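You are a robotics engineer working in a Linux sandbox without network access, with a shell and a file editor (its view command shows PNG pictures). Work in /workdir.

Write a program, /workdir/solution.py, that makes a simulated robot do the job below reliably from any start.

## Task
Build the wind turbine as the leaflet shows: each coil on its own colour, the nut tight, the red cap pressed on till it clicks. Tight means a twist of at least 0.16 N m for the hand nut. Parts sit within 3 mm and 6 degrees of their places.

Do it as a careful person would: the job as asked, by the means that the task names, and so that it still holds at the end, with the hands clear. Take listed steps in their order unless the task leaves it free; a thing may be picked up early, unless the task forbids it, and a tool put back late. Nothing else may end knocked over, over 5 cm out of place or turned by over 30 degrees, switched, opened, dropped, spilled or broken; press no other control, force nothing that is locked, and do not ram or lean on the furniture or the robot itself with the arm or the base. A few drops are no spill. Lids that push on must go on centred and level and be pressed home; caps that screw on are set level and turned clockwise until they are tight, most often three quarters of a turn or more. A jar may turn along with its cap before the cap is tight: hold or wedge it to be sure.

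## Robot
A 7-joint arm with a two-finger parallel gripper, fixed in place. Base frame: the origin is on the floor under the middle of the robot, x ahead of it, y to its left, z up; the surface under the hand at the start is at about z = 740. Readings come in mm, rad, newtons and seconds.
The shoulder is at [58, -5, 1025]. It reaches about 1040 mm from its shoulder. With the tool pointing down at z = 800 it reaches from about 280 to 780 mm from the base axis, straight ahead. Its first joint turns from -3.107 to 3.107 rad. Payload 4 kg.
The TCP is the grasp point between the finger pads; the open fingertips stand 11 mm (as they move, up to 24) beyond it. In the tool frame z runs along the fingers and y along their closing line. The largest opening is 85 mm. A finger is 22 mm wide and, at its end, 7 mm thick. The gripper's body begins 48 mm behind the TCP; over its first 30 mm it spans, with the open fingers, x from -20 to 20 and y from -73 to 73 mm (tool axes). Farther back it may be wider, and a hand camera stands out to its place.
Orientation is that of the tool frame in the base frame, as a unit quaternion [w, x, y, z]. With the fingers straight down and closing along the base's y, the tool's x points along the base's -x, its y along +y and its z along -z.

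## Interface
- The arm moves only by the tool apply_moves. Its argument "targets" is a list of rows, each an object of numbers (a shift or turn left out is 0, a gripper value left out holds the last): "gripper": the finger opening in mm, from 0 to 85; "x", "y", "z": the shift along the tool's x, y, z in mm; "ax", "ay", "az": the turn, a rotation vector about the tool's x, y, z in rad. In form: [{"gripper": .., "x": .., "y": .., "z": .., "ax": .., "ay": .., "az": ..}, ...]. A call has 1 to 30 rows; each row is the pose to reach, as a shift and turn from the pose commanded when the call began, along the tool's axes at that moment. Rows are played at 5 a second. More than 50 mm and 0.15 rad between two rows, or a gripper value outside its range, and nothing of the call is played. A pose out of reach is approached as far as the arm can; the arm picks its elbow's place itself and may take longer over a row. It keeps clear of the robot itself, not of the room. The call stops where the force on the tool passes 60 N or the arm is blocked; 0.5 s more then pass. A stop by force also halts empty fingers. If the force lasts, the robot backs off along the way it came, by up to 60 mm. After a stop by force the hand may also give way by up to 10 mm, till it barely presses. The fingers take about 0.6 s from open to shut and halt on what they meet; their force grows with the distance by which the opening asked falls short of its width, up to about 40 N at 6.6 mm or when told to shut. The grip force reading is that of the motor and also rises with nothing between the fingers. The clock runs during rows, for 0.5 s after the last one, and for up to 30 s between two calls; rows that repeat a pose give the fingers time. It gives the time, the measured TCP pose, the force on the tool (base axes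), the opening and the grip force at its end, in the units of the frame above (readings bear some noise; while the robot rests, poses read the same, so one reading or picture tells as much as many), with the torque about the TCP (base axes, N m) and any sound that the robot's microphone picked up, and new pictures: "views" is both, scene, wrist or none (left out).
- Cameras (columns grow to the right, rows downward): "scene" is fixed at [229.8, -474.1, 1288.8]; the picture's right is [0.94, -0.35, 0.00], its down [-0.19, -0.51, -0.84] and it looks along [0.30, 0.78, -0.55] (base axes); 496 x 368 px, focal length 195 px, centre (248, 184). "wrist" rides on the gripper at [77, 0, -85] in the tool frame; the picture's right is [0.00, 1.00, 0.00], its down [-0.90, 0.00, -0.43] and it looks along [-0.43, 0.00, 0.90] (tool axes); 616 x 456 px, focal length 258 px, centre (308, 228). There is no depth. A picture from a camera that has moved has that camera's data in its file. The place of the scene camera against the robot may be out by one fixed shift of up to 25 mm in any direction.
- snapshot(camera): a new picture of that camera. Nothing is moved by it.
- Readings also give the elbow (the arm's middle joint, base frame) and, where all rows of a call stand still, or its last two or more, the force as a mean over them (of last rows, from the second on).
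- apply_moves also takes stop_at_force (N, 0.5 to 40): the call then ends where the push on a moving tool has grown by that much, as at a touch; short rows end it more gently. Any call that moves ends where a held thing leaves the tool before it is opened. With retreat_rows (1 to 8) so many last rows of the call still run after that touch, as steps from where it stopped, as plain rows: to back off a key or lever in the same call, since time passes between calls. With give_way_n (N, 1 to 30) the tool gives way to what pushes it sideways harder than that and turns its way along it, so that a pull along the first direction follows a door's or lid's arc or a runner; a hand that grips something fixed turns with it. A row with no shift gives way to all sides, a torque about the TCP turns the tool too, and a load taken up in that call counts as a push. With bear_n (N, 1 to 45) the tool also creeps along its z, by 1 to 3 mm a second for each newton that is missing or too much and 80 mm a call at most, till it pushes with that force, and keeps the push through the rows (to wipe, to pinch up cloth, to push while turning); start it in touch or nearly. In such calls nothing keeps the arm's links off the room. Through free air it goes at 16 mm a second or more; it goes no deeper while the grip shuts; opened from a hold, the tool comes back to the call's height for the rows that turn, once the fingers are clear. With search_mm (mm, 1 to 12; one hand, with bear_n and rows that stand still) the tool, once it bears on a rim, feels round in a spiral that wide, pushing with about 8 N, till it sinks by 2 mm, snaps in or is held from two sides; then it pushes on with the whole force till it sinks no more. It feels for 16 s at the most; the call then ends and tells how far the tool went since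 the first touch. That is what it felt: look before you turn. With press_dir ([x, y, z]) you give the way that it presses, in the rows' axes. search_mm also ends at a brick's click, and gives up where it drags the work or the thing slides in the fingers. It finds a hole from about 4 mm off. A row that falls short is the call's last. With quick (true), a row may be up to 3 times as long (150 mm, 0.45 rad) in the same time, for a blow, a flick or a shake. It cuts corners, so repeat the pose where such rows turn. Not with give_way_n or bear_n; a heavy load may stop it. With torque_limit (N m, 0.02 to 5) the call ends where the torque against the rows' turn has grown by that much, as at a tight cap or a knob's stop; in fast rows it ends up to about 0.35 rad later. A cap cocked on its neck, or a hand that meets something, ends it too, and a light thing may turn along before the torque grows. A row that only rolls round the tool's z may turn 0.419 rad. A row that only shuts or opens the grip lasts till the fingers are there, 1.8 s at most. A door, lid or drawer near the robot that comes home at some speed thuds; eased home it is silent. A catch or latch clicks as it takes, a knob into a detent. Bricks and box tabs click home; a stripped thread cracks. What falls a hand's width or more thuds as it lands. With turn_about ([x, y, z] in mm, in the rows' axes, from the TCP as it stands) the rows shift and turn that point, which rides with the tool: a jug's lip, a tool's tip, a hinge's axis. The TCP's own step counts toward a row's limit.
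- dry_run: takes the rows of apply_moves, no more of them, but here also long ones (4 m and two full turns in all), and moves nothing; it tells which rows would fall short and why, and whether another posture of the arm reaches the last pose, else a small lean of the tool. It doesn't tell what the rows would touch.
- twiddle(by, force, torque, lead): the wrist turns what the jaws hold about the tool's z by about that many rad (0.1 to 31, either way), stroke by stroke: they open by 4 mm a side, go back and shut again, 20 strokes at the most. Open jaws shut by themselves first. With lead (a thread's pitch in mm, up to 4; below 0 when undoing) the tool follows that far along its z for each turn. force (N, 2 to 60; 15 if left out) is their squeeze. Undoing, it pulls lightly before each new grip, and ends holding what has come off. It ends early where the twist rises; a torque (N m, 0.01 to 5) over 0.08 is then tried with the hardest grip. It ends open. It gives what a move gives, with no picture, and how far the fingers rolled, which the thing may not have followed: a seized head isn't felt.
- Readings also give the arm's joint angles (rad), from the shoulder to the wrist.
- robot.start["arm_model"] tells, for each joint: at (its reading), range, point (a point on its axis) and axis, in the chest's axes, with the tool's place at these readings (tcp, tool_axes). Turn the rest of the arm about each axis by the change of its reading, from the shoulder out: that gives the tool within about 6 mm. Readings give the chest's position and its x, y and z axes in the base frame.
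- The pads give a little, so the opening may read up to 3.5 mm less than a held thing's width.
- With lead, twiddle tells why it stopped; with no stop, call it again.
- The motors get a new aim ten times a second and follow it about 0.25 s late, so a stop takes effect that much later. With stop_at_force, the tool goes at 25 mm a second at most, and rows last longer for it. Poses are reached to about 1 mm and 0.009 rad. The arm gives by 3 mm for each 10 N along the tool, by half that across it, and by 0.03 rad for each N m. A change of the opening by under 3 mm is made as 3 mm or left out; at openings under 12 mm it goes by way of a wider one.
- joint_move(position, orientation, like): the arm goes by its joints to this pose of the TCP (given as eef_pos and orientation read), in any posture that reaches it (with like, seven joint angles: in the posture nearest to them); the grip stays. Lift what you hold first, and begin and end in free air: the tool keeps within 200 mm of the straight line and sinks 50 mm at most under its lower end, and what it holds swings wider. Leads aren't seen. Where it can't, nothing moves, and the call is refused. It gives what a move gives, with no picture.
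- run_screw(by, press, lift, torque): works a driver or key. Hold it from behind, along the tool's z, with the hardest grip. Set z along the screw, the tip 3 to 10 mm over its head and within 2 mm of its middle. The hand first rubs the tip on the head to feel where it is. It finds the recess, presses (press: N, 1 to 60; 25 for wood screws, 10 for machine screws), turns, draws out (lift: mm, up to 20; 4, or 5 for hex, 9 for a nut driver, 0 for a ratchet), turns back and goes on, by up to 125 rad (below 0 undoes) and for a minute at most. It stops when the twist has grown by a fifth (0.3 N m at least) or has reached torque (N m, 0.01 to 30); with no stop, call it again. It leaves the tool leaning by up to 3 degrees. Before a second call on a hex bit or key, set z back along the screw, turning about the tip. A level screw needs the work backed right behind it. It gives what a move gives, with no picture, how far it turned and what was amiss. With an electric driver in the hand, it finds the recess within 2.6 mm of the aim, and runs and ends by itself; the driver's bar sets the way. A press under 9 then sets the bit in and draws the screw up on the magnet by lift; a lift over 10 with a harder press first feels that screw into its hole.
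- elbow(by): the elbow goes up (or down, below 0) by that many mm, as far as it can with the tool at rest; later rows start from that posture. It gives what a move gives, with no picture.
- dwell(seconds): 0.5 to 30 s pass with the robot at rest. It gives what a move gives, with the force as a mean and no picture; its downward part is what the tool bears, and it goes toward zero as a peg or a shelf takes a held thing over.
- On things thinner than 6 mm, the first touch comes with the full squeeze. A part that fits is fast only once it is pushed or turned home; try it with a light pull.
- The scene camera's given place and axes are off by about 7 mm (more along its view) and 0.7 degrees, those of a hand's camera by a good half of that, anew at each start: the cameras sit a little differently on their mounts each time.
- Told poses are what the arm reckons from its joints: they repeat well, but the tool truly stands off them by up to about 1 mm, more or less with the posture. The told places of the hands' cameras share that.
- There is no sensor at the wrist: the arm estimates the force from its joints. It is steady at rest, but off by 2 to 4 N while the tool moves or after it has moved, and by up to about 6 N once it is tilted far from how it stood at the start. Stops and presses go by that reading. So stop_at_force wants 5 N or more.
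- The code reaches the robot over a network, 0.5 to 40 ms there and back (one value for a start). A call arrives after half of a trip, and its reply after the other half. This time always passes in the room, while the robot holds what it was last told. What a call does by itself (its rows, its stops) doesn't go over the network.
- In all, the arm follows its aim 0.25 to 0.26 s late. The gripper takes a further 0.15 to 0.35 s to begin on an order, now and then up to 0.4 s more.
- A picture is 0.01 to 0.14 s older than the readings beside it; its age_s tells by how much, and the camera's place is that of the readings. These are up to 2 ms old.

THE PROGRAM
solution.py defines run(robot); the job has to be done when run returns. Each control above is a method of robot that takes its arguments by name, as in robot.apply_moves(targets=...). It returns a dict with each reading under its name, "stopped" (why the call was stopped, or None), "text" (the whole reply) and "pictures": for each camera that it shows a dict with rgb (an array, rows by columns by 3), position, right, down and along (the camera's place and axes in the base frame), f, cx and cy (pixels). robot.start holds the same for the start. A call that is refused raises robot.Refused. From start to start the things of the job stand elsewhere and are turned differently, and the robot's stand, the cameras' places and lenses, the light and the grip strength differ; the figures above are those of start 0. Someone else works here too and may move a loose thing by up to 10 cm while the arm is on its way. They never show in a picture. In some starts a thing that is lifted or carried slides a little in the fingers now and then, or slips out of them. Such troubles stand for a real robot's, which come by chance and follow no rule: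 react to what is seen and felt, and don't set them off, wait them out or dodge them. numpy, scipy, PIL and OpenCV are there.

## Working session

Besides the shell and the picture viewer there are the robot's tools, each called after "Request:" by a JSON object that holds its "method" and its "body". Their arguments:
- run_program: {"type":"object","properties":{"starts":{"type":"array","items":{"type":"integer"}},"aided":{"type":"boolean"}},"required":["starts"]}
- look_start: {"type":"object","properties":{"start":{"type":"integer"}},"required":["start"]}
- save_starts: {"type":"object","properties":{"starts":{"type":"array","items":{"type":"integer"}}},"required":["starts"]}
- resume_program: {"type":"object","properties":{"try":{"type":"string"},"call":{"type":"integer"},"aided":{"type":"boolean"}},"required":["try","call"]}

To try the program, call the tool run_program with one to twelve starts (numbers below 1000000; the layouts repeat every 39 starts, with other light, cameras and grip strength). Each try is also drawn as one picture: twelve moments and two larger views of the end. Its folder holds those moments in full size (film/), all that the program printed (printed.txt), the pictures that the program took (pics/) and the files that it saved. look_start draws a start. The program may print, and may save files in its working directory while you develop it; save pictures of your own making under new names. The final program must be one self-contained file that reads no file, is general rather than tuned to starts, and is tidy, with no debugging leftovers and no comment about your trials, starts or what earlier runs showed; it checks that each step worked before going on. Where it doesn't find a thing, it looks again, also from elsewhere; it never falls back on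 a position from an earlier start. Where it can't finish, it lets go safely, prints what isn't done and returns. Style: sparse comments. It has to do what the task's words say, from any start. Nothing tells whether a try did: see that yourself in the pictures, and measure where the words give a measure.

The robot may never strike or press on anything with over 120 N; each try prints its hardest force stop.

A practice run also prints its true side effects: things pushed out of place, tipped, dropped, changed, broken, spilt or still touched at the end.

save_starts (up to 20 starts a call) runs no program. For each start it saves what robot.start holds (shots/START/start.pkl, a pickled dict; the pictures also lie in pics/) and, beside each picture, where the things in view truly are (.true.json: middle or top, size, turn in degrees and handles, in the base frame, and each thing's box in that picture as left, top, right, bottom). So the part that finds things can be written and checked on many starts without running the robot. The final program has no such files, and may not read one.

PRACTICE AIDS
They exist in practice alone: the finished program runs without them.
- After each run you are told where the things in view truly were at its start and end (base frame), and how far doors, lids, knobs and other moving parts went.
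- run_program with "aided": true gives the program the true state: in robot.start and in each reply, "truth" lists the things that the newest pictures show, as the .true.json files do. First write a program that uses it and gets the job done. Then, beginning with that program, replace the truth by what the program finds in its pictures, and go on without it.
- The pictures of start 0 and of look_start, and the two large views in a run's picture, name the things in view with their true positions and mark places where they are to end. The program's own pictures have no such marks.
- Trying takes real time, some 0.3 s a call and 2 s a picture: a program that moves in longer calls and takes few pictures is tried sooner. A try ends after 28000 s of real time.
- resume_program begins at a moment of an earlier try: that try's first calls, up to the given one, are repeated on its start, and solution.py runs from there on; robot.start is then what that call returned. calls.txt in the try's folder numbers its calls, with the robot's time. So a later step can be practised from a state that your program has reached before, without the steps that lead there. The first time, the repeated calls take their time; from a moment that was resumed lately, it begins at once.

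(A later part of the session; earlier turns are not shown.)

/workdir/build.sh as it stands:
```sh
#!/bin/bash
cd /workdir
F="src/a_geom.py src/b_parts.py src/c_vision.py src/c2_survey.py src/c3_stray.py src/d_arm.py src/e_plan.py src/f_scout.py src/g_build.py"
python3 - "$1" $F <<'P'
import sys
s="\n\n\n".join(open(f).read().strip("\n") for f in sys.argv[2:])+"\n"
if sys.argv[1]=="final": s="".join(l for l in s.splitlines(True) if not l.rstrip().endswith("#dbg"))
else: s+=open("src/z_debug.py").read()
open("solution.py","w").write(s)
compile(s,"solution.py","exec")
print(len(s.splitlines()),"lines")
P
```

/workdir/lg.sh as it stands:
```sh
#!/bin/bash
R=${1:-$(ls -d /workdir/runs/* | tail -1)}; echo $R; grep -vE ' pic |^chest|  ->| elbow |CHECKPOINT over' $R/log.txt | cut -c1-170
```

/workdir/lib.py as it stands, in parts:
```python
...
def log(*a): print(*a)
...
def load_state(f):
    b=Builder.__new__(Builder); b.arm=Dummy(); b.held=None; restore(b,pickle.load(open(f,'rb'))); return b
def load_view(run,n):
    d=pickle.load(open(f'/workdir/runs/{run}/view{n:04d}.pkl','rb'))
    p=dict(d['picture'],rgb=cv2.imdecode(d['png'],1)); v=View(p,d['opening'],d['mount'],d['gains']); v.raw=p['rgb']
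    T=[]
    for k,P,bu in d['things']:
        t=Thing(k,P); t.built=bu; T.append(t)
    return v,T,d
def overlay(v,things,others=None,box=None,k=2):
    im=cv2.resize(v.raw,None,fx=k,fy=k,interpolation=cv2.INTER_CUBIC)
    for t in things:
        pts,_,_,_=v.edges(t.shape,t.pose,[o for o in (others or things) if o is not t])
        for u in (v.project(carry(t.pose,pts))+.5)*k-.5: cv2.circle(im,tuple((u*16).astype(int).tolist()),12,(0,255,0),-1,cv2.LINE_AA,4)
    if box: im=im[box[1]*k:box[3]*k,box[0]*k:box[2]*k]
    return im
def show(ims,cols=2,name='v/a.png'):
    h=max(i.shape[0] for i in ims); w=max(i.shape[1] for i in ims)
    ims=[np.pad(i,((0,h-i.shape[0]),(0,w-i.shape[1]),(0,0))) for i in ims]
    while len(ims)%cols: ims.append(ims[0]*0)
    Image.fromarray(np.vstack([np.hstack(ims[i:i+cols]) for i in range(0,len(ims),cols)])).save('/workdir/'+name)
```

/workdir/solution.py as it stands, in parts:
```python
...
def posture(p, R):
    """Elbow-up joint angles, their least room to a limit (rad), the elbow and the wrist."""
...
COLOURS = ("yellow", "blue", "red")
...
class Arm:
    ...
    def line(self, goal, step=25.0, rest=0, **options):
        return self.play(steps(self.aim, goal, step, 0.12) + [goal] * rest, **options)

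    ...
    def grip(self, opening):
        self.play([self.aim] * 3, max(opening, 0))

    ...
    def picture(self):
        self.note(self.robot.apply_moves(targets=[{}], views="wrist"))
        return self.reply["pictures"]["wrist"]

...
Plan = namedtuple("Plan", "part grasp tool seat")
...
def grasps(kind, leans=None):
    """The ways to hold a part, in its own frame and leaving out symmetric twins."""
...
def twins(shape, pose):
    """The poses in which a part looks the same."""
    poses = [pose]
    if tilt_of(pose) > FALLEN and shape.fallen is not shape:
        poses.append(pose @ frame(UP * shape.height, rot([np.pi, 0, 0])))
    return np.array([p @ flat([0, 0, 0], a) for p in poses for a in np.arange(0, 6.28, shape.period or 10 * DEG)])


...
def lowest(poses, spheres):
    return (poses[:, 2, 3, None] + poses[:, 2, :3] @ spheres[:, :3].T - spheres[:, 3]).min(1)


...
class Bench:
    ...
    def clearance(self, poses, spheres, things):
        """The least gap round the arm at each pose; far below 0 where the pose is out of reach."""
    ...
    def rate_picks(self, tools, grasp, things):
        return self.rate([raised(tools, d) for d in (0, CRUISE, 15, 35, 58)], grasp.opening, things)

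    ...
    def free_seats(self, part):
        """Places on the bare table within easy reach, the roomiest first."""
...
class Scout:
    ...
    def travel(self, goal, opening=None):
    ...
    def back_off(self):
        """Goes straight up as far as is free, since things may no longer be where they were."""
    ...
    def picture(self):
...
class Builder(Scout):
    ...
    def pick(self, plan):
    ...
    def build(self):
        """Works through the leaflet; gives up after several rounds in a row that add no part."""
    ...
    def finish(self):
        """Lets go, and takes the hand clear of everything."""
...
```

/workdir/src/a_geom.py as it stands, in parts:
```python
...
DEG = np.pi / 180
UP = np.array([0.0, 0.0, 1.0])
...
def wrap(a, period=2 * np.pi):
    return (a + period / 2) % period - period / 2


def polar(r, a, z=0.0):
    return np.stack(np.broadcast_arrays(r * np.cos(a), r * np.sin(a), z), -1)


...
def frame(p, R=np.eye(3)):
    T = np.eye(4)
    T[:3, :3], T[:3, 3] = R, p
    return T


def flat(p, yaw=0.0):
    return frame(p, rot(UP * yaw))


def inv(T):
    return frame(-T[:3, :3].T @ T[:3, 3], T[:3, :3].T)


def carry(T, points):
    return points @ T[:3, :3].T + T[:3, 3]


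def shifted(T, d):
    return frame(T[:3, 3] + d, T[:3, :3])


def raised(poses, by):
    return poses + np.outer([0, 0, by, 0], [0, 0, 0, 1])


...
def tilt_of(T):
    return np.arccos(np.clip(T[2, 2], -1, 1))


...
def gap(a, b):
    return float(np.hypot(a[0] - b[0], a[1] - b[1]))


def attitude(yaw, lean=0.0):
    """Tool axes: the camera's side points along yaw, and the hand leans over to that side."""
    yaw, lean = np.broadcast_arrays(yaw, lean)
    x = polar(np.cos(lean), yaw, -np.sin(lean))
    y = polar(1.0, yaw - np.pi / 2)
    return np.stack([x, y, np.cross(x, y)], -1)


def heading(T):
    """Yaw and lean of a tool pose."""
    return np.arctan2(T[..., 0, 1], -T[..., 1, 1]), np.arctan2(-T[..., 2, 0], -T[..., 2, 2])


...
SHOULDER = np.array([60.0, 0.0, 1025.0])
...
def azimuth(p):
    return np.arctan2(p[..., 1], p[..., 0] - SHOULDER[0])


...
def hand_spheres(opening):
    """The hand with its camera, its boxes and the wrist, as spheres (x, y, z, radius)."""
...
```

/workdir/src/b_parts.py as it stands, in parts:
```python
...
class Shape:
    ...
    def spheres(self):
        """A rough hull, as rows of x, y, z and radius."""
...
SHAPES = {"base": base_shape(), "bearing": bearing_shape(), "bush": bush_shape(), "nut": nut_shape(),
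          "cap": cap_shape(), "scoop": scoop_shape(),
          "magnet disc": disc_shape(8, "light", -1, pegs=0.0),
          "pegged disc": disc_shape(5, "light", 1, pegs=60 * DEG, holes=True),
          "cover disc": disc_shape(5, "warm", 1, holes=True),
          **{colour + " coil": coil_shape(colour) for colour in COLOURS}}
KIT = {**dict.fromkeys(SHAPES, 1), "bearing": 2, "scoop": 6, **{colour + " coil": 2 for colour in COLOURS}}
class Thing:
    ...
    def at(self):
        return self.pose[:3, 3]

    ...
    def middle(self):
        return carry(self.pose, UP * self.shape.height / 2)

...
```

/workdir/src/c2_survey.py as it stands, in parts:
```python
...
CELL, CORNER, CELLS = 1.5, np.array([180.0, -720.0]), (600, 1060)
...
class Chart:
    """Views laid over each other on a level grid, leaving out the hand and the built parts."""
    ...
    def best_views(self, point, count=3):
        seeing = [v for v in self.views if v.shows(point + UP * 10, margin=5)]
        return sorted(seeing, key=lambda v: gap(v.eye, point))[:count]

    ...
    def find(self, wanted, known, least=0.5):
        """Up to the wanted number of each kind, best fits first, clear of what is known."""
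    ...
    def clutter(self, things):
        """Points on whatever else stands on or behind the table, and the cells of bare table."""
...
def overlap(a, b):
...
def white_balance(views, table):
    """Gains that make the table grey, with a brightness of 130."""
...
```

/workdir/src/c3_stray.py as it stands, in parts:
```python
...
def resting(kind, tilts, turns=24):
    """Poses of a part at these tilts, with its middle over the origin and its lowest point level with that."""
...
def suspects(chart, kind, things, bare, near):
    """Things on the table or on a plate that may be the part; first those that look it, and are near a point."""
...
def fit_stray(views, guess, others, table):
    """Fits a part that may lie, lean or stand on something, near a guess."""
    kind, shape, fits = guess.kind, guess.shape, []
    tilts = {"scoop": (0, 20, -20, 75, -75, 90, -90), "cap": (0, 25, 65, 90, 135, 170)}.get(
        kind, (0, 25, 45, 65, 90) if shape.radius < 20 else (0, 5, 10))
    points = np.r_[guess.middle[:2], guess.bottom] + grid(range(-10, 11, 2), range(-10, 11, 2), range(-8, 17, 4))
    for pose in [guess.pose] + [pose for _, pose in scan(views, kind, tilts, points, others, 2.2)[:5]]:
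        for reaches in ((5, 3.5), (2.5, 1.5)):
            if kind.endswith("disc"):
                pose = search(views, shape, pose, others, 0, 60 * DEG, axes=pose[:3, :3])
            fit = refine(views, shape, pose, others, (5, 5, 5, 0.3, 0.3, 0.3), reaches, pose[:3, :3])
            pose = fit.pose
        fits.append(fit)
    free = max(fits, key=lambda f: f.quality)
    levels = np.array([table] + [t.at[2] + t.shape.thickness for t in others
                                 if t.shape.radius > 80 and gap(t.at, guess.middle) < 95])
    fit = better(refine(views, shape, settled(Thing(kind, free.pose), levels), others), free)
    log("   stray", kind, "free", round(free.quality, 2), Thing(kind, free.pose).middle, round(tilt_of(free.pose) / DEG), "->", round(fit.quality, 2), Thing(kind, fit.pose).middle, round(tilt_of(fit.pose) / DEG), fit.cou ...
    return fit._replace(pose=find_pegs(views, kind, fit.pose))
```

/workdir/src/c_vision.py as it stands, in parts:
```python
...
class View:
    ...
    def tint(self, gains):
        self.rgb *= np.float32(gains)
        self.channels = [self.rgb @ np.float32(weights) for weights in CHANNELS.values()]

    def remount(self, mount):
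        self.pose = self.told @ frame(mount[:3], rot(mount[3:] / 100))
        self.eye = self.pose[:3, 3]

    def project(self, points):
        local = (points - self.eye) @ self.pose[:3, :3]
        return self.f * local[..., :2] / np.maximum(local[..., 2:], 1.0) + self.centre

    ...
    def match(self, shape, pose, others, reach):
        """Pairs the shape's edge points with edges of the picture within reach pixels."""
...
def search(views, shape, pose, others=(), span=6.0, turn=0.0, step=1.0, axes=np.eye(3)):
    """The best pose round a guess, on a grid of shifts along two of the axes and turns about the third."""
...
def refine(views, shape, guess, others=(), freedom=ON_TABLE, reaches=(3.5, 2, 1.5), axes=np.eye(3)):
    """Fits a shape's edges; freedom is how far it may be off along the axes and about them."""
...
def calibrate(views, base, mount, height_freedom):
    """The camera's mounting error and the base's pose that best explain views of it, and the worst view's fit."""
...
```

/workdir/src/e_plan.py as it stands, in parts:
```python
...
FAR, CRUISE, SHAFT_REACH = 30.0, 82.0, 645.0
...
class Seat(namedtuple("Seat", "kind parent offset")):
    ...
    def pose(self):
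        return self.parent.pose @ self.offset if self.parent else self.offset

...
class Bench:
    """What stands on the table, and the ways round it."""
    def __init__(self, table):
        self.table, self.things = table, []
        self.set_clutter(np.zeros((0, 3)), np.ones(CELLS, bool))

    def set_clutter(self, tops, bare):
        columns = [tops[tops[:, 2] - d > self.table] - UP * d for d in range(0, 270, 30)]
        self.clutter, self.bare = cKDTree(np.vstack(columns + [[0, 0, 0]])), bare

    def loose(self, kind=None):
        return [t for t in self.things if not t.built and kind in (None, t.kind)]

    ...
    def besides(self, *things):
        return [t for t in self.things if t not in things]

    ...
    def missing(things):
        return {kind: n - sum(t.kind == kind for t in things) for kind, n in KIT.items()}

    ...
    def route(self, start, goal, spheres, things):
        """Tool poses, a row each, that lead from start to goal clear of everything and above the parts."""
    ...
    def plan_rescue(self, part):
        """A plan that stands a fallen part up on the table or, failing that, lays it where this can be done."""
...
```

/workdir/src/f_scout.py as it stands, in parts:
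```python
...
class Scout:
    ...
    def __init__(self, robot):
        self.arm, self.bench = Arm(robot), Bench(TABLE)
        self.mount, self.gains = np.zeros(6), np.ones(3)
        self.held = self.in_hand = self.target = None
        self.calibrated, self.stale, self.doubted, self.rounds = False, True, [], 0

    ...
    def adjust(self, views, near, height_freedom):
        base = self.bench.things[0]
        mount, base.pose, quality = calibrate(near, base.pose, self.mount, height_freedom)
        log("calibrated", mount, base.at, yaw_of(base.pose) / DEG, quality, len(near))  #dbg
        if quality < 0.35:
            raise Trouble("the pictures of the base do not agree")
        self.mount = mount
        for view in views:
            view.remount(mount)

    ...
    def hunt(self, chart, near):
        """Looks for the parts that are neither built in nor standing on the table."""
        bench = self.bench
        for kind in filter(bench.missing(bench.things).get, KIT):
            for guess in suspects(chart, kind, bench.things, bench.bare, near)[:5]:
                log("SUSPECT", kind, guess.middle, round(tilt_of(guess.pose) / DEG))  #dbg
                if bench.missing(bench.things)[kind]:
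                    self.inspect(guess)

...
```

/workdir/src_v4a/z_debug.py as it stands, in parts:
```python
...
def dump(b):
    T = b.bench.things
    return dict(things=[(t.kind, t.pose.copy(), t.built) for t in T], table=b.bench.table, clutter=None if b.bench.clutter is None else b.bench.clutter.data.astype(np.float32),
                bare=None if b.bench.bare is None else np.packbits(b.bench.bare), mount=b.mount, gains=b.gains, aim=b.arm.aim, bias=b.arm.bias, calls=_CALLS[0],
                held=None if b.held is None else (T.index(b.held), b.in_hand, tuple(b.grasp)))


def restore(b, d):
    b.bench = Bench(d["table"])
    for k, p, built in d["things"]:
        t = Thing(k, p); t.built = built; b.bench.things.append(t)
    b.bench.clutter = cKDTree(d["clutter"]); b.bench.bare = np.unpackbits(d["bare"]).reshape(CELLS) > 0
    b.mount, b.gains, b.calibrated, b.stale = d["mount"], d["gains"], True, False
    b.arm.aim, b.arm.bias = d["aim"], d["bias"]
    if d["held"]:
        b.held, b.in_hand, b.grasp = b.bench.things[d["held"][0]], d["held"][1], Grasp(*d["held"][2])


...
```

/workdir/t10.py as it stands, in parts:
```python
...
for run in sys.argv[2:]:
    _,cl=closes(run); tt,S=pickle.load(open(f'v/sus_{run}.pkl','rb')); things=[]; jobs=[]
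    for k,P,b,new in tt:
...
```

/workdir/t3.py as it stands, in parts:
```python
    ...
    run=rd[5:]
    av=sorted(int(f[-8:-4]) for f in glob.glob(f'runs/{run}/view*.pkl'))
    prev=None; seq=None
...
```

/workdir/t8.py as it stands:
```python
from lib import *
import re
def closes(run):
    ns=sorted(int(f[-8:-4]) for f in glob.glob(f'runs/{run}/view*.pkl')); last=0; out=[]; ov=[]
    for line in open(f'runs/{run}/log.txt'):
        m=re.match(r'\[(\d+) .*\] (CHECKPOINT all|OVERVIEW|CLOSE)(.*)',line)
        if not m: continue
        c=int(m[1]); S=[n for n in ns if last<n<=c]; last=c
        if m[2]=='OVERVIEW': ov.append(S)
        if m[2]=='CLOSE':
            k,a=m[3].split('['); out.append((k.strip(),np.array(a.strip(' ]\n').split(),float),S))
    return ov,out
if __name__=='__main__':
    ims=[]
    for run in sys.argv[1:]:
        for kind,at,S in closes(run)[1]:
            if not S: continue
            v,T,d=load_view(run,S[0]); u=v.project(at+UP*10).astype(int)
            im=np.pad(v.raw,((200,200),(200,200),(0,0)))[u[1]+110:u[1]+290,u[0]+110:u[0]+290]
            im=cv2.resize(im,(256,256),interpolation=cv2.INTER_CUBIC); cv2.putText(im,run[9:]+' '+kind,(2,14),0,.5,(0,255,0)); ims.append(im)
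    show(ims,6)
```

```bash
cd /workdir && export OMP_NUM_THREADS=1 && cat > t11.py <<'E'
from lib import *
import re
for r in sorted(glob.glob('runs/01[789]*'))[int(sys.argv[1])::2]:
    run=r.split('/')[1]
    c=[int(re.match(r'\[(\d+)',l)[1]) for l in open(r+'/log.txt') if 'calibrated' in l]
    ns=sorted(int(f[-8:-4]) for f in glob.glob(r+'/view*.pkl'))
    ns=[n for n in ns if n<=(c[1] if len(c)>1 else c[0])]
    V=[]
    for n in ns:
        v,_,d=load_view(run,n); v.tint(1/d['gains']); v.remount(np.zeros(6)); V.append(v)
    ov,cl=V[:8],V[8:]
    g=white_balance(ov,740)
    for v in V: v.tint(g)
    ch=Chart(ov,740); base=ch.find({'base':1},[],0.2)[0]
    near=ch.best_views(base.at,5)
    try:
        m,base.pose,q=calibrate(near,base.pose,np.zeros(6),0)
    except Exception as e: print(run,'EXC',e); continue
    for v in V: v.remount(m)
    qs=[round(refine([v],base.shape,search([v],base.shape,base.pose,(),14,step=2)).quality,2) for v in cl]
    m2,p2,q2=calibrate(near+cl,base.pose,m,1)
    print(run,len(near),len(cl),round(q,2),qs,round(q2,2),flush=True)
E
(timeout 570 python3 t11.py 0 > v/o1.txt 2>&1 &) ; timeout 570 python3 t11.py 1 > v/o2.txt 2>&1; sleep 10; cat v/o1.txt v/o2.txt | sed 's/np.float64//g' | cut -c1-200
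```

```text
017_start12 5 6 0.98 [np.float32(1.0), np.float32(1.0), np.float32(0.95), np.float32(1.0), np.float32(0.99), np.float32(0.97)] 0.97
017_start5 5 6 0.98 [np.float32(1.0), np.float32(0.99), np.float32(0.92), np.float32(0.95), np.float32(1.0), np.float32(0.84)] 0.99
017_start8 5 6 1.0 [np.float32(0.98), np.float32(1.0), np.float32(0.97), np.float32(1.0), np.float32(1.0), np.float32(0.96)] 0.98
018_start1 5 6 1.0 [np.float32(0.99), np.float32(0.96), np.float32(0.66), np.float32(0.85), np.float32(0.92), np.float32(0.74)] 0.99
018_start15 5 6 1.0 [np.float32(1.0), np.float32(0.84), np.float32(0.59), np.float32(0.74), np.float32(0.71), np.float32(0.58)] 0.94
018_start17 5 6 0.99 [np.float32(1.0), np.float32(0.87), np.float32(0.62), np.float32(0.89), np.float32(0.9), np.float32(0.64)] 0.99
018_start4 5 6 1.0 [np.float32(1.0), np.float32(0.99), np.float32(0.99), np.float32(1.0), np.float32(1.0), np.float32(0.99)] 0.99
019_start10 5 6 0.97 [np.float32(1.0), np.float32(1.0), np.float32(0.98), np.float32(1.0), np.float32(1.0), np.float32(0.95)] 0.97
019_start19 5 6 1.0 [np.float32(1.0), np.float32(1.0), np.float32(0.99), np.float32(1.0), np.float32(1.0), np.float32(0.98)] 0.99
019_start7 5 6 0.98 [np.float32(1.0), np.float32(1.0), np.float32(0.99), np.float32(1.0), np.float32(1.0), np.float32(0.99)] 0.98
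017_start14 5 6 1.0 [np.float32(0.99), np.float32(1.0), np.float32(1.0), np.float32(1.0), np.float32(1.0), np.float32(0.99)] 0.99
017_start6 5 6 0.97 [np.float32(1.0), np.float32(0.92), np.float32(0.75), np.float32(0.95), np.float32(0.97), np.float32(0.74)] 0.97
017_start9 5 6 0.99 [np.float32(0.99), np.float32(1.0), np.float32(0.96), np.float32(1.0), np.float32(1.0), np.float32(0.99)] 0.98
018_start13 5 6 1.0 [np.float32(0.99), np.float32(0.99), np.float32(0.96), np.float32(1.0), np.float32(1.0), np.float32(0.98)] 0.99
018_start16 5 6 0.98 [np.float32(1.0), np.float32(1.0), np.float32(0.99), np.float32(1.0), np.float32(1.0), np.float32(1.0)] 0.98
018_start2 5 6 0.01 [np.float32(0.17), np.float32(0.17), np.float32(0.1), np.float32(0.17), np.float32(0.17), np.float32(0.18)] 0.0
019_start0 5 6 1.0 [np.float32(1.0), np.float32(0.99), np.float32(0.52), np.float32(0.99), np.float32(0.99), np.float32(0.6)] 0.97
019_start18 5 6 0.99 [np.float32(0.99), np.float32(1.0), np.float32(0.84), np.float32(0.98), np.float32(0.98), np.float32(0.96)] 0.98
019_start3 5 6 0.05 [np.float32(0.17), 0.0, np.float32(0.04), np.float32(0.03), 0.0, np.float32(0.03)] 0.01
```

```bash
cd /workdir && export OMP_NUM_THREADS=1 && sed -i 's/if quality < 0.35:/if quality < 0.6:/' src/f_scout.py && cat > t9.py <<'E'
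from t8 import *
import lib
def prep(run,k=0):
    ov,cl=closes(run); V=[load_view(run,n) for n in ov[k]]; T=V[0][1]; V=[v[0] for v in V]
    return V,T,cl,load_state(f'runs/{run}/first.pkl').bench
if __name__=='__main__':
  for run in sys.argv[1:]:
    V,T,cl,B=prep(run); stack=[t for t in T if t.built]; t0=time.process_time()
    ch=Chart(V,B.table); F=ch.find(Bench.missing(stack),stack); things=stack+F
    new=[t for t in F if not any(u.kind==t.kind and gap(u.at,t.at)<4 for u in B.things)]
    print(run,'new',[(t.kind,t.at.round().tolist(),round(float(t.merit),2)) for t in new],flush=True)
    out={}
    _,bare=ch.clutter(things)
    for kind,n in Bench.missing(things).items():
        if not n: continue
        t0=time.process_time(); near=[c[1] for c in cl if c[0]==kind]
        S=suspects(ch,kind,things,bare|B.bare,near[0] if near else SHOULDER); out[kind]=[t.pose for t in S]
        print(' ',kind,n,[c[:2].round().tolist() for c in near],round(time.process_time()-t0),'s')
        print('     ',*[f'{t.middle.round()}{round(tilt_of(t.pose)/DEG)}'+'*'*int(not bare[tuple(((t.middle[:2]-CORNER)/CELL).astype(int))]) for t in S[:n+3]],flush=True)
    pickle.dump(([(t.kind,t.pose,t.built,t in new) for t in things],out),open(f'v/sus_{run}.pkl','wb'))
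E
(timeout 1500 python3 t9.py 019_start0 019_start7 019_start19 > v/o1.txt 2>&1 &) ; timeout 570 python3 t9.py 019_start10 019_start18 > v/o2.txt 2>&1; cat v/o1.txt v/o2.txt | cut -c1-220
```

```text
019_start0 new [('bearing', [456.0, 525.0, 740.0], 1.0), ('cap', [463.0, 409.0, 740.0], 0.84)]
  bush 1 [[492.0, 300.0]] 23 s
      [510. 286. 751.]90 [606. -52. 756.]90 [620. -42. 756.]90 [572. 142. 764.]0
  nut 1 [[569.0, -185.0]] 20 s
      [ 564. -202.  756.]90 [660. -68. 761.]90 [610. -62. 761.]90 [644. 150. 765.]0
  scoop 3 [[480.0, -385.0], [723.0, 335.0], [468.0, -145.0]] 82 s
      [ 453. -411.  769.]90* [ 447. -168.  769.]90* [715. 332. 777.]90 [ 558. -258.  775.]0 [ 543. -219.  775.]0 [ 480. -441.  775.]0*
  yellow coil 1 [[614.0, -55.0]] 38 s
      [618. -54. 753.]0 [582. 150. 766.]0 [668. -76. 753.]0 [690. 150. 766.]0
  blue coil 1 [[629.0, 603.0]] 37 s
      [628. 620. 763.]90 [722. 568. 758.]90 [737. 320. 756.]0 [733. 346. 756.]0
019_start7 new [('cap', [484.0, 237.0, 740.0], 0.72)]
  bearing 1 [[448.0, 155.0]] 39 s
      [462. 182. 755.]90 [478. 362. 755.]90 [ 506. -292.  755.]90 [680.  86. 755.]90
  nut 1 [[475.0, 348.0]] 21 s
      [478. 362. 755.]90 [396. 324. 755.]90 [ 605. -121.  760.]90 [516. 552. 760.]90
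  scoop 3 [[440.0, -449.0], [431.0, -216.0], [589.0, -265.0]] 109 s
      [ 417. -480.  768.]90* [ 594. -267.  768.]90* [ 417. -234.  768.]90* [ 444. -369.  775.]0 [ 369. -327.  775.]0 [ 567. -417.  775.]0
019_start10 new [('scoop', [322.0, -245.0, 740.0], 0.88), ('blue coil', [509.0, -269.0, 740.0], 1.0), ('cap', [650.0, 18.0, 740.0], 0.72), ('bush', [477.0, 286.0, 740.0], 0.68), ('nut', [490.0, -400.0, 740.0], 0.9)]
  bearing 1 [[562.0, -164.0]] 38 s
      [722. 284. 755.]90 [396. 542. 755.]90 [500. 348. 763.]90 [730. 214. 755.]90
  yellow coil 1 [[515.0, 350.0]] 45 s
      [504. 352. 756.]0 [483. 142. 766.]0 [514. 334. 756.]0 [591. 150. 766.]0
  red coil 1 [[382.0, 511.0]] 25 s
      [394. 544. 758.]90 [502. 354. 756.]0 [507. 214. 776.]90 [571. 108. 766.]0
019_start18 new [('cap', [363.0, -487.0, 739.0], 0.82), ('nut', [442.0, -461.0, 739.0], 0.96)]
  bearing 1 [[405.0, 370.0]] 40 s
      [722. 128. 754.]90 [720.  88. 754.]90 [394. 378. 754.]90 [728.   8. 754.]90*
  bush 1 [[360.0, 429.0]] 29 s
      [344. 446. 750.]90 [429. 511. 755.]90 [433. 493. 755.]90 [512. -10. 762.]0
  scoop 2 [[558.0, 204.0], [579.0, -214.0]] 107 s
      [603. 135. 768.]90 [ 645. -201.  768.]90 [627.  96. 745.]90 [600. 182. 782.]0 [544.  33. 792.]0
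  yellow coil 1 [[457.0, 514.0]] 46 s
      [439. 505. 752.]0 [429. 487. 752.]0 [491. 527. 752.]0 [354. 440. 747.]0
  blue coil 1 [[412.0, -395.0]] 48 s
      [ 426. -392.  757.]90 [ 632. -218.  747.]0 [548. -62. 765.]0 [602. 114. 747.]0
  red coil 1 [[500.0, -188.0]] 35 s
      [ 527. -169.  762.]90 [600. -64. 765.]0 [552.  34. 775.]90 [ 539. -249.  752.]0
```

```bash
cd /workdir && export OMP_NUM_THREADS=1 && cat v/o1.txt | tail -14 | cut -c1-220; python3 - <<'E'
p='src/e_plan.py'; s=open(p).read()
s=s.replace("""        self.table, self.things = table, []
        self.set_clutter(np.zeros((0, 3)), np.ones(CELLS, bool))
""","""        self.table, self.things, self.ever_bare = table, [], np.zeros(CELLS, bool)
        self.set_clutter(np.zeros((0, 3)), self.ever_bare)
""")
s=s.replace("""        self.clutter, self.bare = cKDTree(np.vstack(columns + [[0, 0, 0]])), bare
""","""        self.clutter, self.bare = cKDTree(np.vstack(columns + [[0, 0, 0]])), bare
        self.ever_bare |= bare
""")
open(p,'w').write(s)
p='src/f_scout.py'; s=open(p).read()
s=s.replace("suspects(chart, kind, bench.things, bench.bare, near)","suspects(chart, kind, bench.things, bench.ever_bare, near)")
open(p,'w').write(s)
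p='src/z_debug.py'; s=open(p).read()
s=s.replace("""reshape(CELLS) > 0
""","""reshape(CELLS) > 0
    b.bench.ever_bare = b.bench.bare.copy(); b.target = None
""")
open(p,'w').write(s)
E
cat > t10.py <<'E'
from t9 import *
lib.log=lambda *a: None
ims=[]
for run in sys.argv[2:]:
    _,cl=closes(run); tt,S=pickle.load(open(f'v/sus_{run}.pkl','rb')); things=[]; jobs=[]
    for k,P,b,new in tt:
        t=Thing(k,P); t.built=b; things.append(t)
        if new: jobs.append((k,P,t))
    for kind,L in S.items(): jobs+=[(kind,p,None) for p in L[:KIT[kind]//2+3]]
    seen=[]
    for kind,P,me in jobs:
        mid=carry(P,UP*SHAPES[kind].height/2); c=min(cl,key=lambda c:gap(c[1],mid))
        if gap(c[1],mid)>60 or not c[2] or any(k==kind and gap(m,mid)<12 for k,m in seen): continue
        seen.append((kind,mid))
        vs=[load_view(run,n)[0] for n in c[2]]; t0=time.process_time(); others=[t for t in things if t is not me]
        f=fit_stray(vs,Thing(kind,P),others,things[0].at[2]); t=Thing(kind,f.pose)
        print(run[9:],kind,'(there:',c[0]+')',len(vs),'q',round(f.quality,2),f.count,t.middle.round(1),'tilt',round(tilt_of(f.pose)/DEG),'low',round(t.bottom,1),round(time.process_time()-t0),'s',flush=True)
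        v=vs[0]; u=v.project(mid).astype(int); r=int(v.f*(t.shape.radius*1.7+8)/np.linalg.norm(mid-v.eye))
        im=np.pad(overlay(v,[t],others,k=4),((800,800),(800,800),(0,0)))[4*(u[1]-r)+800:4*(u[1]+r)+800,4*(u[0]-r)+800:4*(u[0]+r)+800]
        im=cv2.resize(im,(200,200),interpolation=cv2.INTER_AREA); cv2.putText(im,f'{run[9:]} {kind} {f.quality:.2f}',(2,14),0,.5,(255,0,255)); ims.append(im)
show(ims,7,sys.argv[1])
E
sleep 100; (timeout 1500 python3 t10.py v/a.png 019_start0 019_start7 019_start19 > v/o1.txt 2>&1 &) ; timeout 450 python3 t10.py v/b.png 019_start10 019_start18 > v/o2.txt 2>&1; sleep 20; cat v/o1.txt v/o2.txt | cut -c1-220
```

```text
      [ 453. -411.  769.]90* [ 447. -168.  769.]90* [715. 332. 777.]90 [ 558. -258.  775.]0 [ 543. -219.  775.]0 [ 480. -441.  775.]0*
  yellow coil 1 [[614.0, -55.0]] 38 s
      [618. -54. 753.]0 [582. 150. 766.]0 [668. -76. 753.]0 [690. 150. 766.]0
  blue coil 1 [[629.0, 603.0]] 37 s
      [628. 620. 763.]90 [722. 568. 758.]90 [737. 320. 756.]0 [733. 346. 756.]0
019_start7 new [('cap', [484.0, 237.0, 740.0], 0.72)]
  bearing 1 [[448.0, 155.0]] 39 s
      [462. 182. 755.]90 [478. 362. 755.]90 [ 506. -292.  755.]90 [680.  86. 755.]90
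  nut 1 [[475.0, 348.0]] 21 s
      [478. 362. 755.]90 [396. 324. 755.]90 [ 605. -121.  760.]90 [516. 552. 760.]90
  scoop 3 [[440.0, -449.0], [431.0, -216.0], [589.0, -265.0]] 109 s
      [ 417. -480.  768.]90* [ 594. -267.  768.]90* [ 417. -234.  768.]90* [ 444. -369.  775.]0 [ 369. -327.  775.]0 [ 567. -417.  775.]0
  yellow coil 1 [[516.0, -327.0]] 46 s
      [ 508. -294.  758.]90 [646. 102. 766.]0 [532. 106. 766.]0 [ 611. -111.  753.]0
0 bearing (there: bearing) 3 q 0.98 168 [456.3 524.6 746.4] tilt 0 low 740.4 2 s
0 cap (there: cap) 3 q 0.95 309 [461.6 409.2 751.4] tilt 90 low 740.4 2 s
0 bush (there: bush) 2 q 0.79 86 [510.4 286.2 751.2] tilt 90 low 740.4 1 s
0 bush (there: yellow coil) 3 q 0.44 120 [608.3 -52.1 754.7] tilt 79 low 743.1 2 s
0 bush (there: yellow coil) 3 q 0.36 107 [624.8 -43.9 751.2] tilt 90 low 740.4 2 s
0 nut (there: nut) 2 q 0.8 70 [ 563.9 -201.3  756.1] tilt 90 low 740.4 1 s
0 nut (there: yellow coil) 3 q 0.36 40 [661.1 -68.1 756.1] tilt 90 low 740.4 2 s
0 nut (there: yellow coil) 3 q 0.25 121 [610.3 -60.2 756.1] tilt 90 low 740.4 2 s
0 scoop (there: scoop) 2 q 0.68 214 [ 461.7 -405.9  769.1] tilt 90 low 740.4 3 s
0 scoop (there: scoop) 2 q 0.71 223 [ 453.6 -161.2  769.1] tilt 90 low 740.4 3 s
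0 scoop (there: scoop) 3 q 0.65 388 [714.1 324.3 777.1] tilt 90 low 748.4 4 s
0 scoop (there: nut) 2 q 0.04 177 [ 546.7 -219.5  775.4] tilt 0 low 740.4 2 s
0 scoop (there: scoop) 2 q 0.24 179 [ 482.3 -448.8  782.5] tilt 23 low 739.0 2 s
0 yellow coil (there: yellow coil) 3 q 1.0 165 [618.5 -52.2 748.4] tilt 0 low 740.4 3 s
0 yellow coil (there: yellow coil) 3 q 0.29 165 [666.9 -75.1 757.3] tilt 6 low 747.5 2 s
0 blue coil (there: blue coil) 3 q 0.72 312 [624.9 620.3 763.4] tilt 90 low 745.4 2 s
0 blue coil (there: scoop) 3 q 0.15 165 [739.4 320.9 756.4] tilt 0 low 748.4 2 s
0 blue coil (there: scoop) 3 q 0.16 165 [733.8 345.9 756.4] tilt 0 low 748.4 2 s
7 cap (there: cap) 2 q 0.96 204 [484.6 235.8 750.7] tilt 90 low 739.7 2 s
7 bearing (there: bearing) 2 q 0.54 120 [461.6 182.9 754.7] tilt 90 low 739.7 2 s
7 bearing (there: nut) 2 q 0.46 123 [478.7 363.5 754.7] tilt 90 low 739.7 1 s
7 bearing (there: yellow coil) 2 q 0.65 120 [ 507.4 -289.4  754.7] tilt 90 low 739.7 1 s
7 nut (there: nut) 2 q 0.92 68 [477.9 362.6 756.9] tilt 87 low 741.0 1 s
7 nut (there: red coil) 2 q 0.6 69 [395.8 329.8 770.9] tilt 71 low 754.7 1 s
7 scoop (there: scoop) 3 q 0.74 346 [ 419.7 -468.4  768.4] tilt 90 low 739.7 3 s
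7 scoop (there: scoop) 3 q 0.81 374 [ 596.3 -258.   768.4] tilt 90 low 739.7 4 s
7 scoop (there: scoop) 2 q 0.76 225 [ 419.1 -232.2  768.4] tilt 90 low 739.7 2 s
7 yellow coil (there: yellow coil) 2 q 0.63 198 [ 507.8 -291.6  757.7] tilt 90 low 739.7 1 s
7 blue coil (there: blue coil) 3 q 0.23 139 [512.  563.  755.8] tilt 20 low 742.2 2 s
7 blue coil (there: scoop) 2 q 0.14 197 [ 398.1 -226.   757.7] tilt 90 low 739.7 1 s
7 red coil (there: red coil) 2 q 0.67 121 [394.4 328.  757.7] tilt 90 low 739.7 1 s
7 red coil (there: cap) 2 q 0.16 106 [494.  235.2 757.7] tilt 90 low 739.7 1 s
19 bearing (there: bearing) 2 q 0.98 112 [455.3 295.4 745.9] tilt 0 low 739.9 1 s
19 blue coil (there: blue coil) 3 q 1.0 165 [479.5 500.4 747.9] tilt 0 low 739.9 2 s
19 cap (there: cap) 2 q 0.94 204 [515.  304.5 750.9] tilt 90 low 739.9 1 s
19 nut (there: nut) 3 q 0.53 231 [516.2 385.4 746.9] tilt 0 low 739.9 1 s
Traceback (most recent call last):
  File "/workdir/t10.py", line 12, in <module>
    mid=carry(P,UP*SHAPES[kind].height/2); c=min(cl,key=lambda c:gap(c[1],mid))
  File "<string>", line 59, in carry
TypeError: tuple indices must be integers or slices, not tuple
10 blue coil (there: blue coil) 2 q 0.99 110 [ 509.5 -269.3  748. ] tilt 0 low 740.0 2 s
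10 cap (there: cap) 3 q 0.96 306 [650.7  18.4 751. ] tilt 90 low 740.0 2 s
10 nut (there: nut) 3 q 0.71 235 [ 489.9 -400.3  747. ] tilt 0 low 740.0 2 s
10 bearing (there: red coil) 3 q 0.58 180 [396.5 540.9 772. ] tilt 89 low 756.9 2 s
10 bearing (there: bush) 3 q 0.47 159 [492.3 355.8 755. ] tilt 90 low 740.0 2 s
10 yellow coil (there: bush) 3 q 0.96 165 [504.3 352.2 756. ] tilt 0 low 748.0 2 s
10 yellow coil (there: yellow coil) 3 q 0.98 165 [504.3 352.  756. ] tilt 0 low 748.0 2 s
10 red coil (there: red coil) 3 q 0.67 172 [396.4 542.9 758. ] tilt 90 low 740.0 2 s
10 red coil (there: bush) 3 q 0.47 165 [504.4 352.4 756. ] tilt 0 low 748.0 2 s
18 cap (there: cap) 2 q 0.9 204 [ 365.9 -483.8  750. ] tilt 90 low 739.0 1 s
18 nut (there: nut) 3 q 0.77 231 [ 442.5 -462.   746. ] tilt 0 low 739.0 2 s
18 bearing (there: bearing) 2 q 0.62 118 [395.1 377.6 754. ] tilt 90 low 739.0 2 s
18 bush (there: bush) 2 q 0.79 91 [345.4 445.  749.8] tilt 90 low 739.0 1 s
18 bush (there: yellow coil) 3 q 0.3 135 [429.6 510.5 754.8] tilt 90 low 744.0 1 s
18 bush (there: yellow coil) 3 q 0.35 135 [431.3 498.3 754.8] tilt 90 low 744.0 1 s
18 scoop (there: scoop) 3 q 0.3 243 [594.6 178.6 760. ] tilt 24 low 725.5 4 s
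18 yellow coil (there: yellow coil) 3 q 0.97 165 [439.  505.9 752. ] tilt 0 low 744.0 2 s
18 yellow coil (there: yellow coil) 3 q 0.98 165 [439.  505.9 752. ] tilt 0 low 744.0 2 s
18 yellow coil (there: yellow coil) 3 q 0.0 83 [494.2 529.6 752. ] tilt 0 low 744.0 2 s
18 yellow coil (there: bush) 2 q 0.17 110 [353.6 437.  747. ] tilt 0 low 739.0 1 s
18 blue coil (there: blue coil) 2 q 0.74 190 [ 426.8 -391.3  757. ] tilt 90 low 739.0 2 s
18 blue coil (there: scoop) 3 q 0.25 165 [ 632.8 -216.3  747. ] tilt 0 low 739.0 2 s
18 red coil (there: red coil) 2 q 0.68 97 [ 526.8 -168.   746.8] tilt 93 low 728.4 1 s
18 red coil (there: scoop) 3 q 0.22 193 [ 537.6 -252.7  761.9] tilt 41 low 744.0 1 s
```

```bash
cd /workdir && export OMP_NUM_THREADS=1 && python3 - <<'E'
p='src/c3_stray.py'; s=open(p).read()
s=s.replace("""    free = max(fits, key=lambda f: f.quality)
""","""    free = max(fits, key=lambda f: f.quality - (Thing(kind, f.pose).bottom < table - 3))
""")
open(p,'w').write(s)
E
cat > t12.py <<'E'
# rescue planning over random lying poses
from lib import *
import lib; lib.log=lambda *a: None
rng=np.random.default_rng(int(sys.argv[1]))
for kind in sys.argv[2:]:
  res=[]; t0=time.process_time()
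  for trial in range(14):
    B=load_state(rng.choice(['runs/018_start1/first.pkl','runs/018_start13/first.pkl','runs/018_start15/first.pkl','runs/018_start4/first.pkl'])).bench
    part=B.loose(kind)[0]; at0=part.at
    for k in range(500):
        P=resting(kind,(90,)); part.pose=shifted(flat([0,0,0],rng.uniform(0,6.3))@P[0],at0+polar(rng.uniform(0,70),rng.uniform(0,6.3)))
        if not any(overlap(part,t) for t in B.besides(part)) and B.bare[tuple(((part.middle[:2]-CORNER)/CELL).astype(int))]: break
    note=f'r{gap(part.at,SHOULDER):.0f} a{wrap(np.arctan2(part.pose[1,2],part.pose[0,2])-azimuth(part.at))/DEG:.0f}:'
    for it in range(3):
        plan=B.plan_rescue(part)
        if not plan: note+=' NONE'; break
        note+=f' {heading(plan.tool)[1]/DEG:.0f}>{heading(plan.seat.pose@plan.grasp.hold)[1]/DEG:.0f}'
        try:
            sp=hand_spheres(round(plan.grasp.opening)); B.route(frame([400,0,1040],attitude(0,0)),raised(plan.tool,CRUISE),sp,B.things)
            h=part.shape.spheres(); sp=np.vstack([sp,np.c_[carry(inv(plan.grasp.hold),h[:,:3]),h[:,3]]])
            B.route(raised(plan.tool,CRUISE),raised(plan.seat.pose@plan.grasp.hold,24),sp,B.besides(part))
        except Trouble as e: note+=' NOROUTE'; break
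        part.pose=plan.seat.pose
        if tilt_of(part.pose)<0.1: break
    res.append(note)
  print(kind,round(time.process_time()-t0),'s',' | '.join(res),flush=True)
E
(timeout 560 python3 t12.py 0 "red coil" nut cap > v/o1.txt 2>&1 &) ; timeout 560 python3 t12.py 1 scoop bush bearing > v/o2.txt 2>&1; sleep 5; cat v/o1.txt v/o2.txt
```

```text
red coil 36 s r590 a-18: 35>-55 | r562 a145: 45>-45 | r597 a88: 35>-55 | r666 a-142: -45>45 | r530 a-53: 45>-45 | r630 a-37: 35>-55 | r550 a107: 35>-55 | r555 a114: 35>-55 | r584 a-102: 35>-55 | r508 a-15: 25>-65 | r600 a-10: 35>-55 NOROUTE | r585 a98: 35>-55 | r556 a166: 25>-65 | r602 a-159: 35>-55
nut 27 s r579 a95: 35>-55 | r725 a-58: 35>-55 | r694 a150: 25>-65 | r665 a-5: 25>-65 | r538 a165: 25>-65 | r692 a-91: 35>-55 | r620 a-62: 25>-65 | r575 a-147: 25>-65 | r729 a80: 35>-55 | r690 a-85: 35>-55 | r686 a-73: 35>-55 | r698 a-74: 35>-55 | r543 a-100: 35>-55 | r737 a22: NONE
  yellow coil 1 [[435.0, -382.0]] 44 s
      [ 426. -400.  758.]90 [586. 105. 766.]0 [694. 105. 766.]0 [ 658. -131.  753.]0
  red coil 1 [[695.0, 110.0]] 33 s
      [704.  65. 766.]0 [618. 151. 766.]0 [662.  47. 766.]0 [584. 105. 766.]0
scoop 12 s r693 a-84: 15>-75 | r370 a59: 45>-45 | r713 a136: 35>-55 | r726 a133: -35>55 | r393 a102: 35>-55 | r661 a11: -0>-0 -35>55 | r476 a111: 45>-45 | r700 a-166: 25>-65 | r384 a173: 0>0 -45>45 | r399 a-101: 35>-55 | r764 a-34: NONE | r733 a152: 35>-55 | r390 a120: -35>55 | r416 a-124: NONE
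bush 50 s r497 a-178: 25>-65 | r450 a-152: -15>-15 35>-55 | r370 a20: NONE | r396 a4: NONE | r495 a-50: 45>-45 | r515 a47: 45>-45 | r388 a162: 0>0 35>-55 | r428 a-1: 25>-65 | r472 a-51: 25>-65 | r476 a142: 25>-65 | r400 a19: 45>-45 | r430 a134: NONE | r360 a-145: 0>0 35>-55 | r381 a20: 45>-45
bearing 52 s r452 a161: 25>-65 | r405 a61: 35>-55 | r365 a-142: 15>15 35>-55 | r493 a36: 35>-55 | r382 a20: 35>-55 | r369 a-149: NONE | r484 a69: -35>-35 35>-55 | r440 a87: 25>-65 | r464 a101: 35>-55 | r462 a58: 35>-55 | r449 a174: 25>-65 | r343 a-1: NONE | r409 a137: 35>-55 | r473 a23: 25>-65
```

```bash
cd /workdir && pkill -f t9.py; cat > exp_rescue.py <<'E'


class Done(Exception):
    pass


def lay(b, kind, rng, mode):
    arm, bench = b.arm, b.bench
    best = None
    for g in grasps(kind, (35,) if mode != "drop" or kind.endswith("disc") else None):
        for part in bench.loose(kind):
            tools = twins(part.shape, part.pose) @ g.hold
            c = bench.rate_picks(tools, g, bench.besides(part)) + g.cost
            if np.isfinite(c.min()) and (best is None or c.min() < best[0]):
                best = (c.min(), part, g, tools[c.argmin()])
    if not best:
        return log("no pick", kind)
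    _, part, g, tool = best
    b.pick(Plan(part, g, tool, None))
    hull = part.shape.spheres()
    sp = np.vstack([hand_spheres(int(g.width + 10)), np.c_[carry(b.in_hand, hull[:, :3]), hull[:, 3]]])
    plates = [t for t in bench.things if t.shape.radius > 80 and t is not part]
    seats = bench.free_seats(part)
    for k in range(3000):
        if mode == "plate" and k < 1500:
            p = plates[rng.integers(len(plates))]
            at = p.at + polar(rng.uniform(40, 70), rng.uniform(0, 6.3), 34 if p.kind == "base" else 20)
        else:
            at = seats[rng.integers(len(seats))].pose[:3, 3] + polar(rng.uniform(0, 10), rng.uniform(0, 6.3))
        lean = -rng.uniform(45, 58) if mode == "lay" else heading(tool)[1] / DEG + rng.uniform(-15, 15)
        T = frame(at + UP * 50, attitude(rng.uniform(-3.14, 3.14), lean * DEG))
        T = raised(T, at[2] + (rng.uniform(3, 12) if mode == "lay" else rng.uniform(30, 60)) - lowest(T[None], sp)[0])
        if posture(T[:3, 3], T[:3, :3])[1] > 0.15 and min(bench.clearance(np.array([T, raised(T, 40), raised(T, 80)]), sp, bench.besides(part))) > 4 and posture(raised(T, 80)[:3, 3], T[:3, :3])[1] > 0.1:
            break
    b.travel(raised(T, 40))
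    arm.line(T, 10, stop_at_force=8)
    b.picture()
    arm.grip(g.width + 14)
    log("DROP", kind, mode, T[:3, 3], round(lean))
    b.stale = True
    b.back_off()


def experiment(b):
    seed = int(abs(b.arm.robot.start["eef_pos"][1]) * 10)
    rng = np.random.default_rng(seed)
    real = b.advance

    def advance(seats):
        if not any(t.slant > 0.02 or t.at[2] > b.bench.table + 3 for t in b.bench.loose()):
            log("ALL UPRIGHT; missing", {k: n for k, n in b.bench.missing(b.bench.things).items() if n})
            if not jobs:
                raise Done
            kind, mode = jobs.pop(0)
            return lay(b, kind, rng, mode)
        real(seats)

    coil = lambda: rng.choice(COLOURS) + " coil"
    jobs = [(coil(), "lay"), ("scoop", "lay"), (str(rng.choice(["cap", "nut", "bush", "bearing"])), "lay"),
            (coil(), "plate") if rng.random() < 0.6 else ("magnet disc", "drop")]
    log("JOBS", jobs)
    b.advance = advance
    try:
        b.build()
    except Done:
        pass
    b.finish()
    print(b.faults)


_run = lambda robot: experiment(Builder(robot))
E
./build.sh && cat exp_rescue.py >> solution.py
```

```text
2005 lines
```

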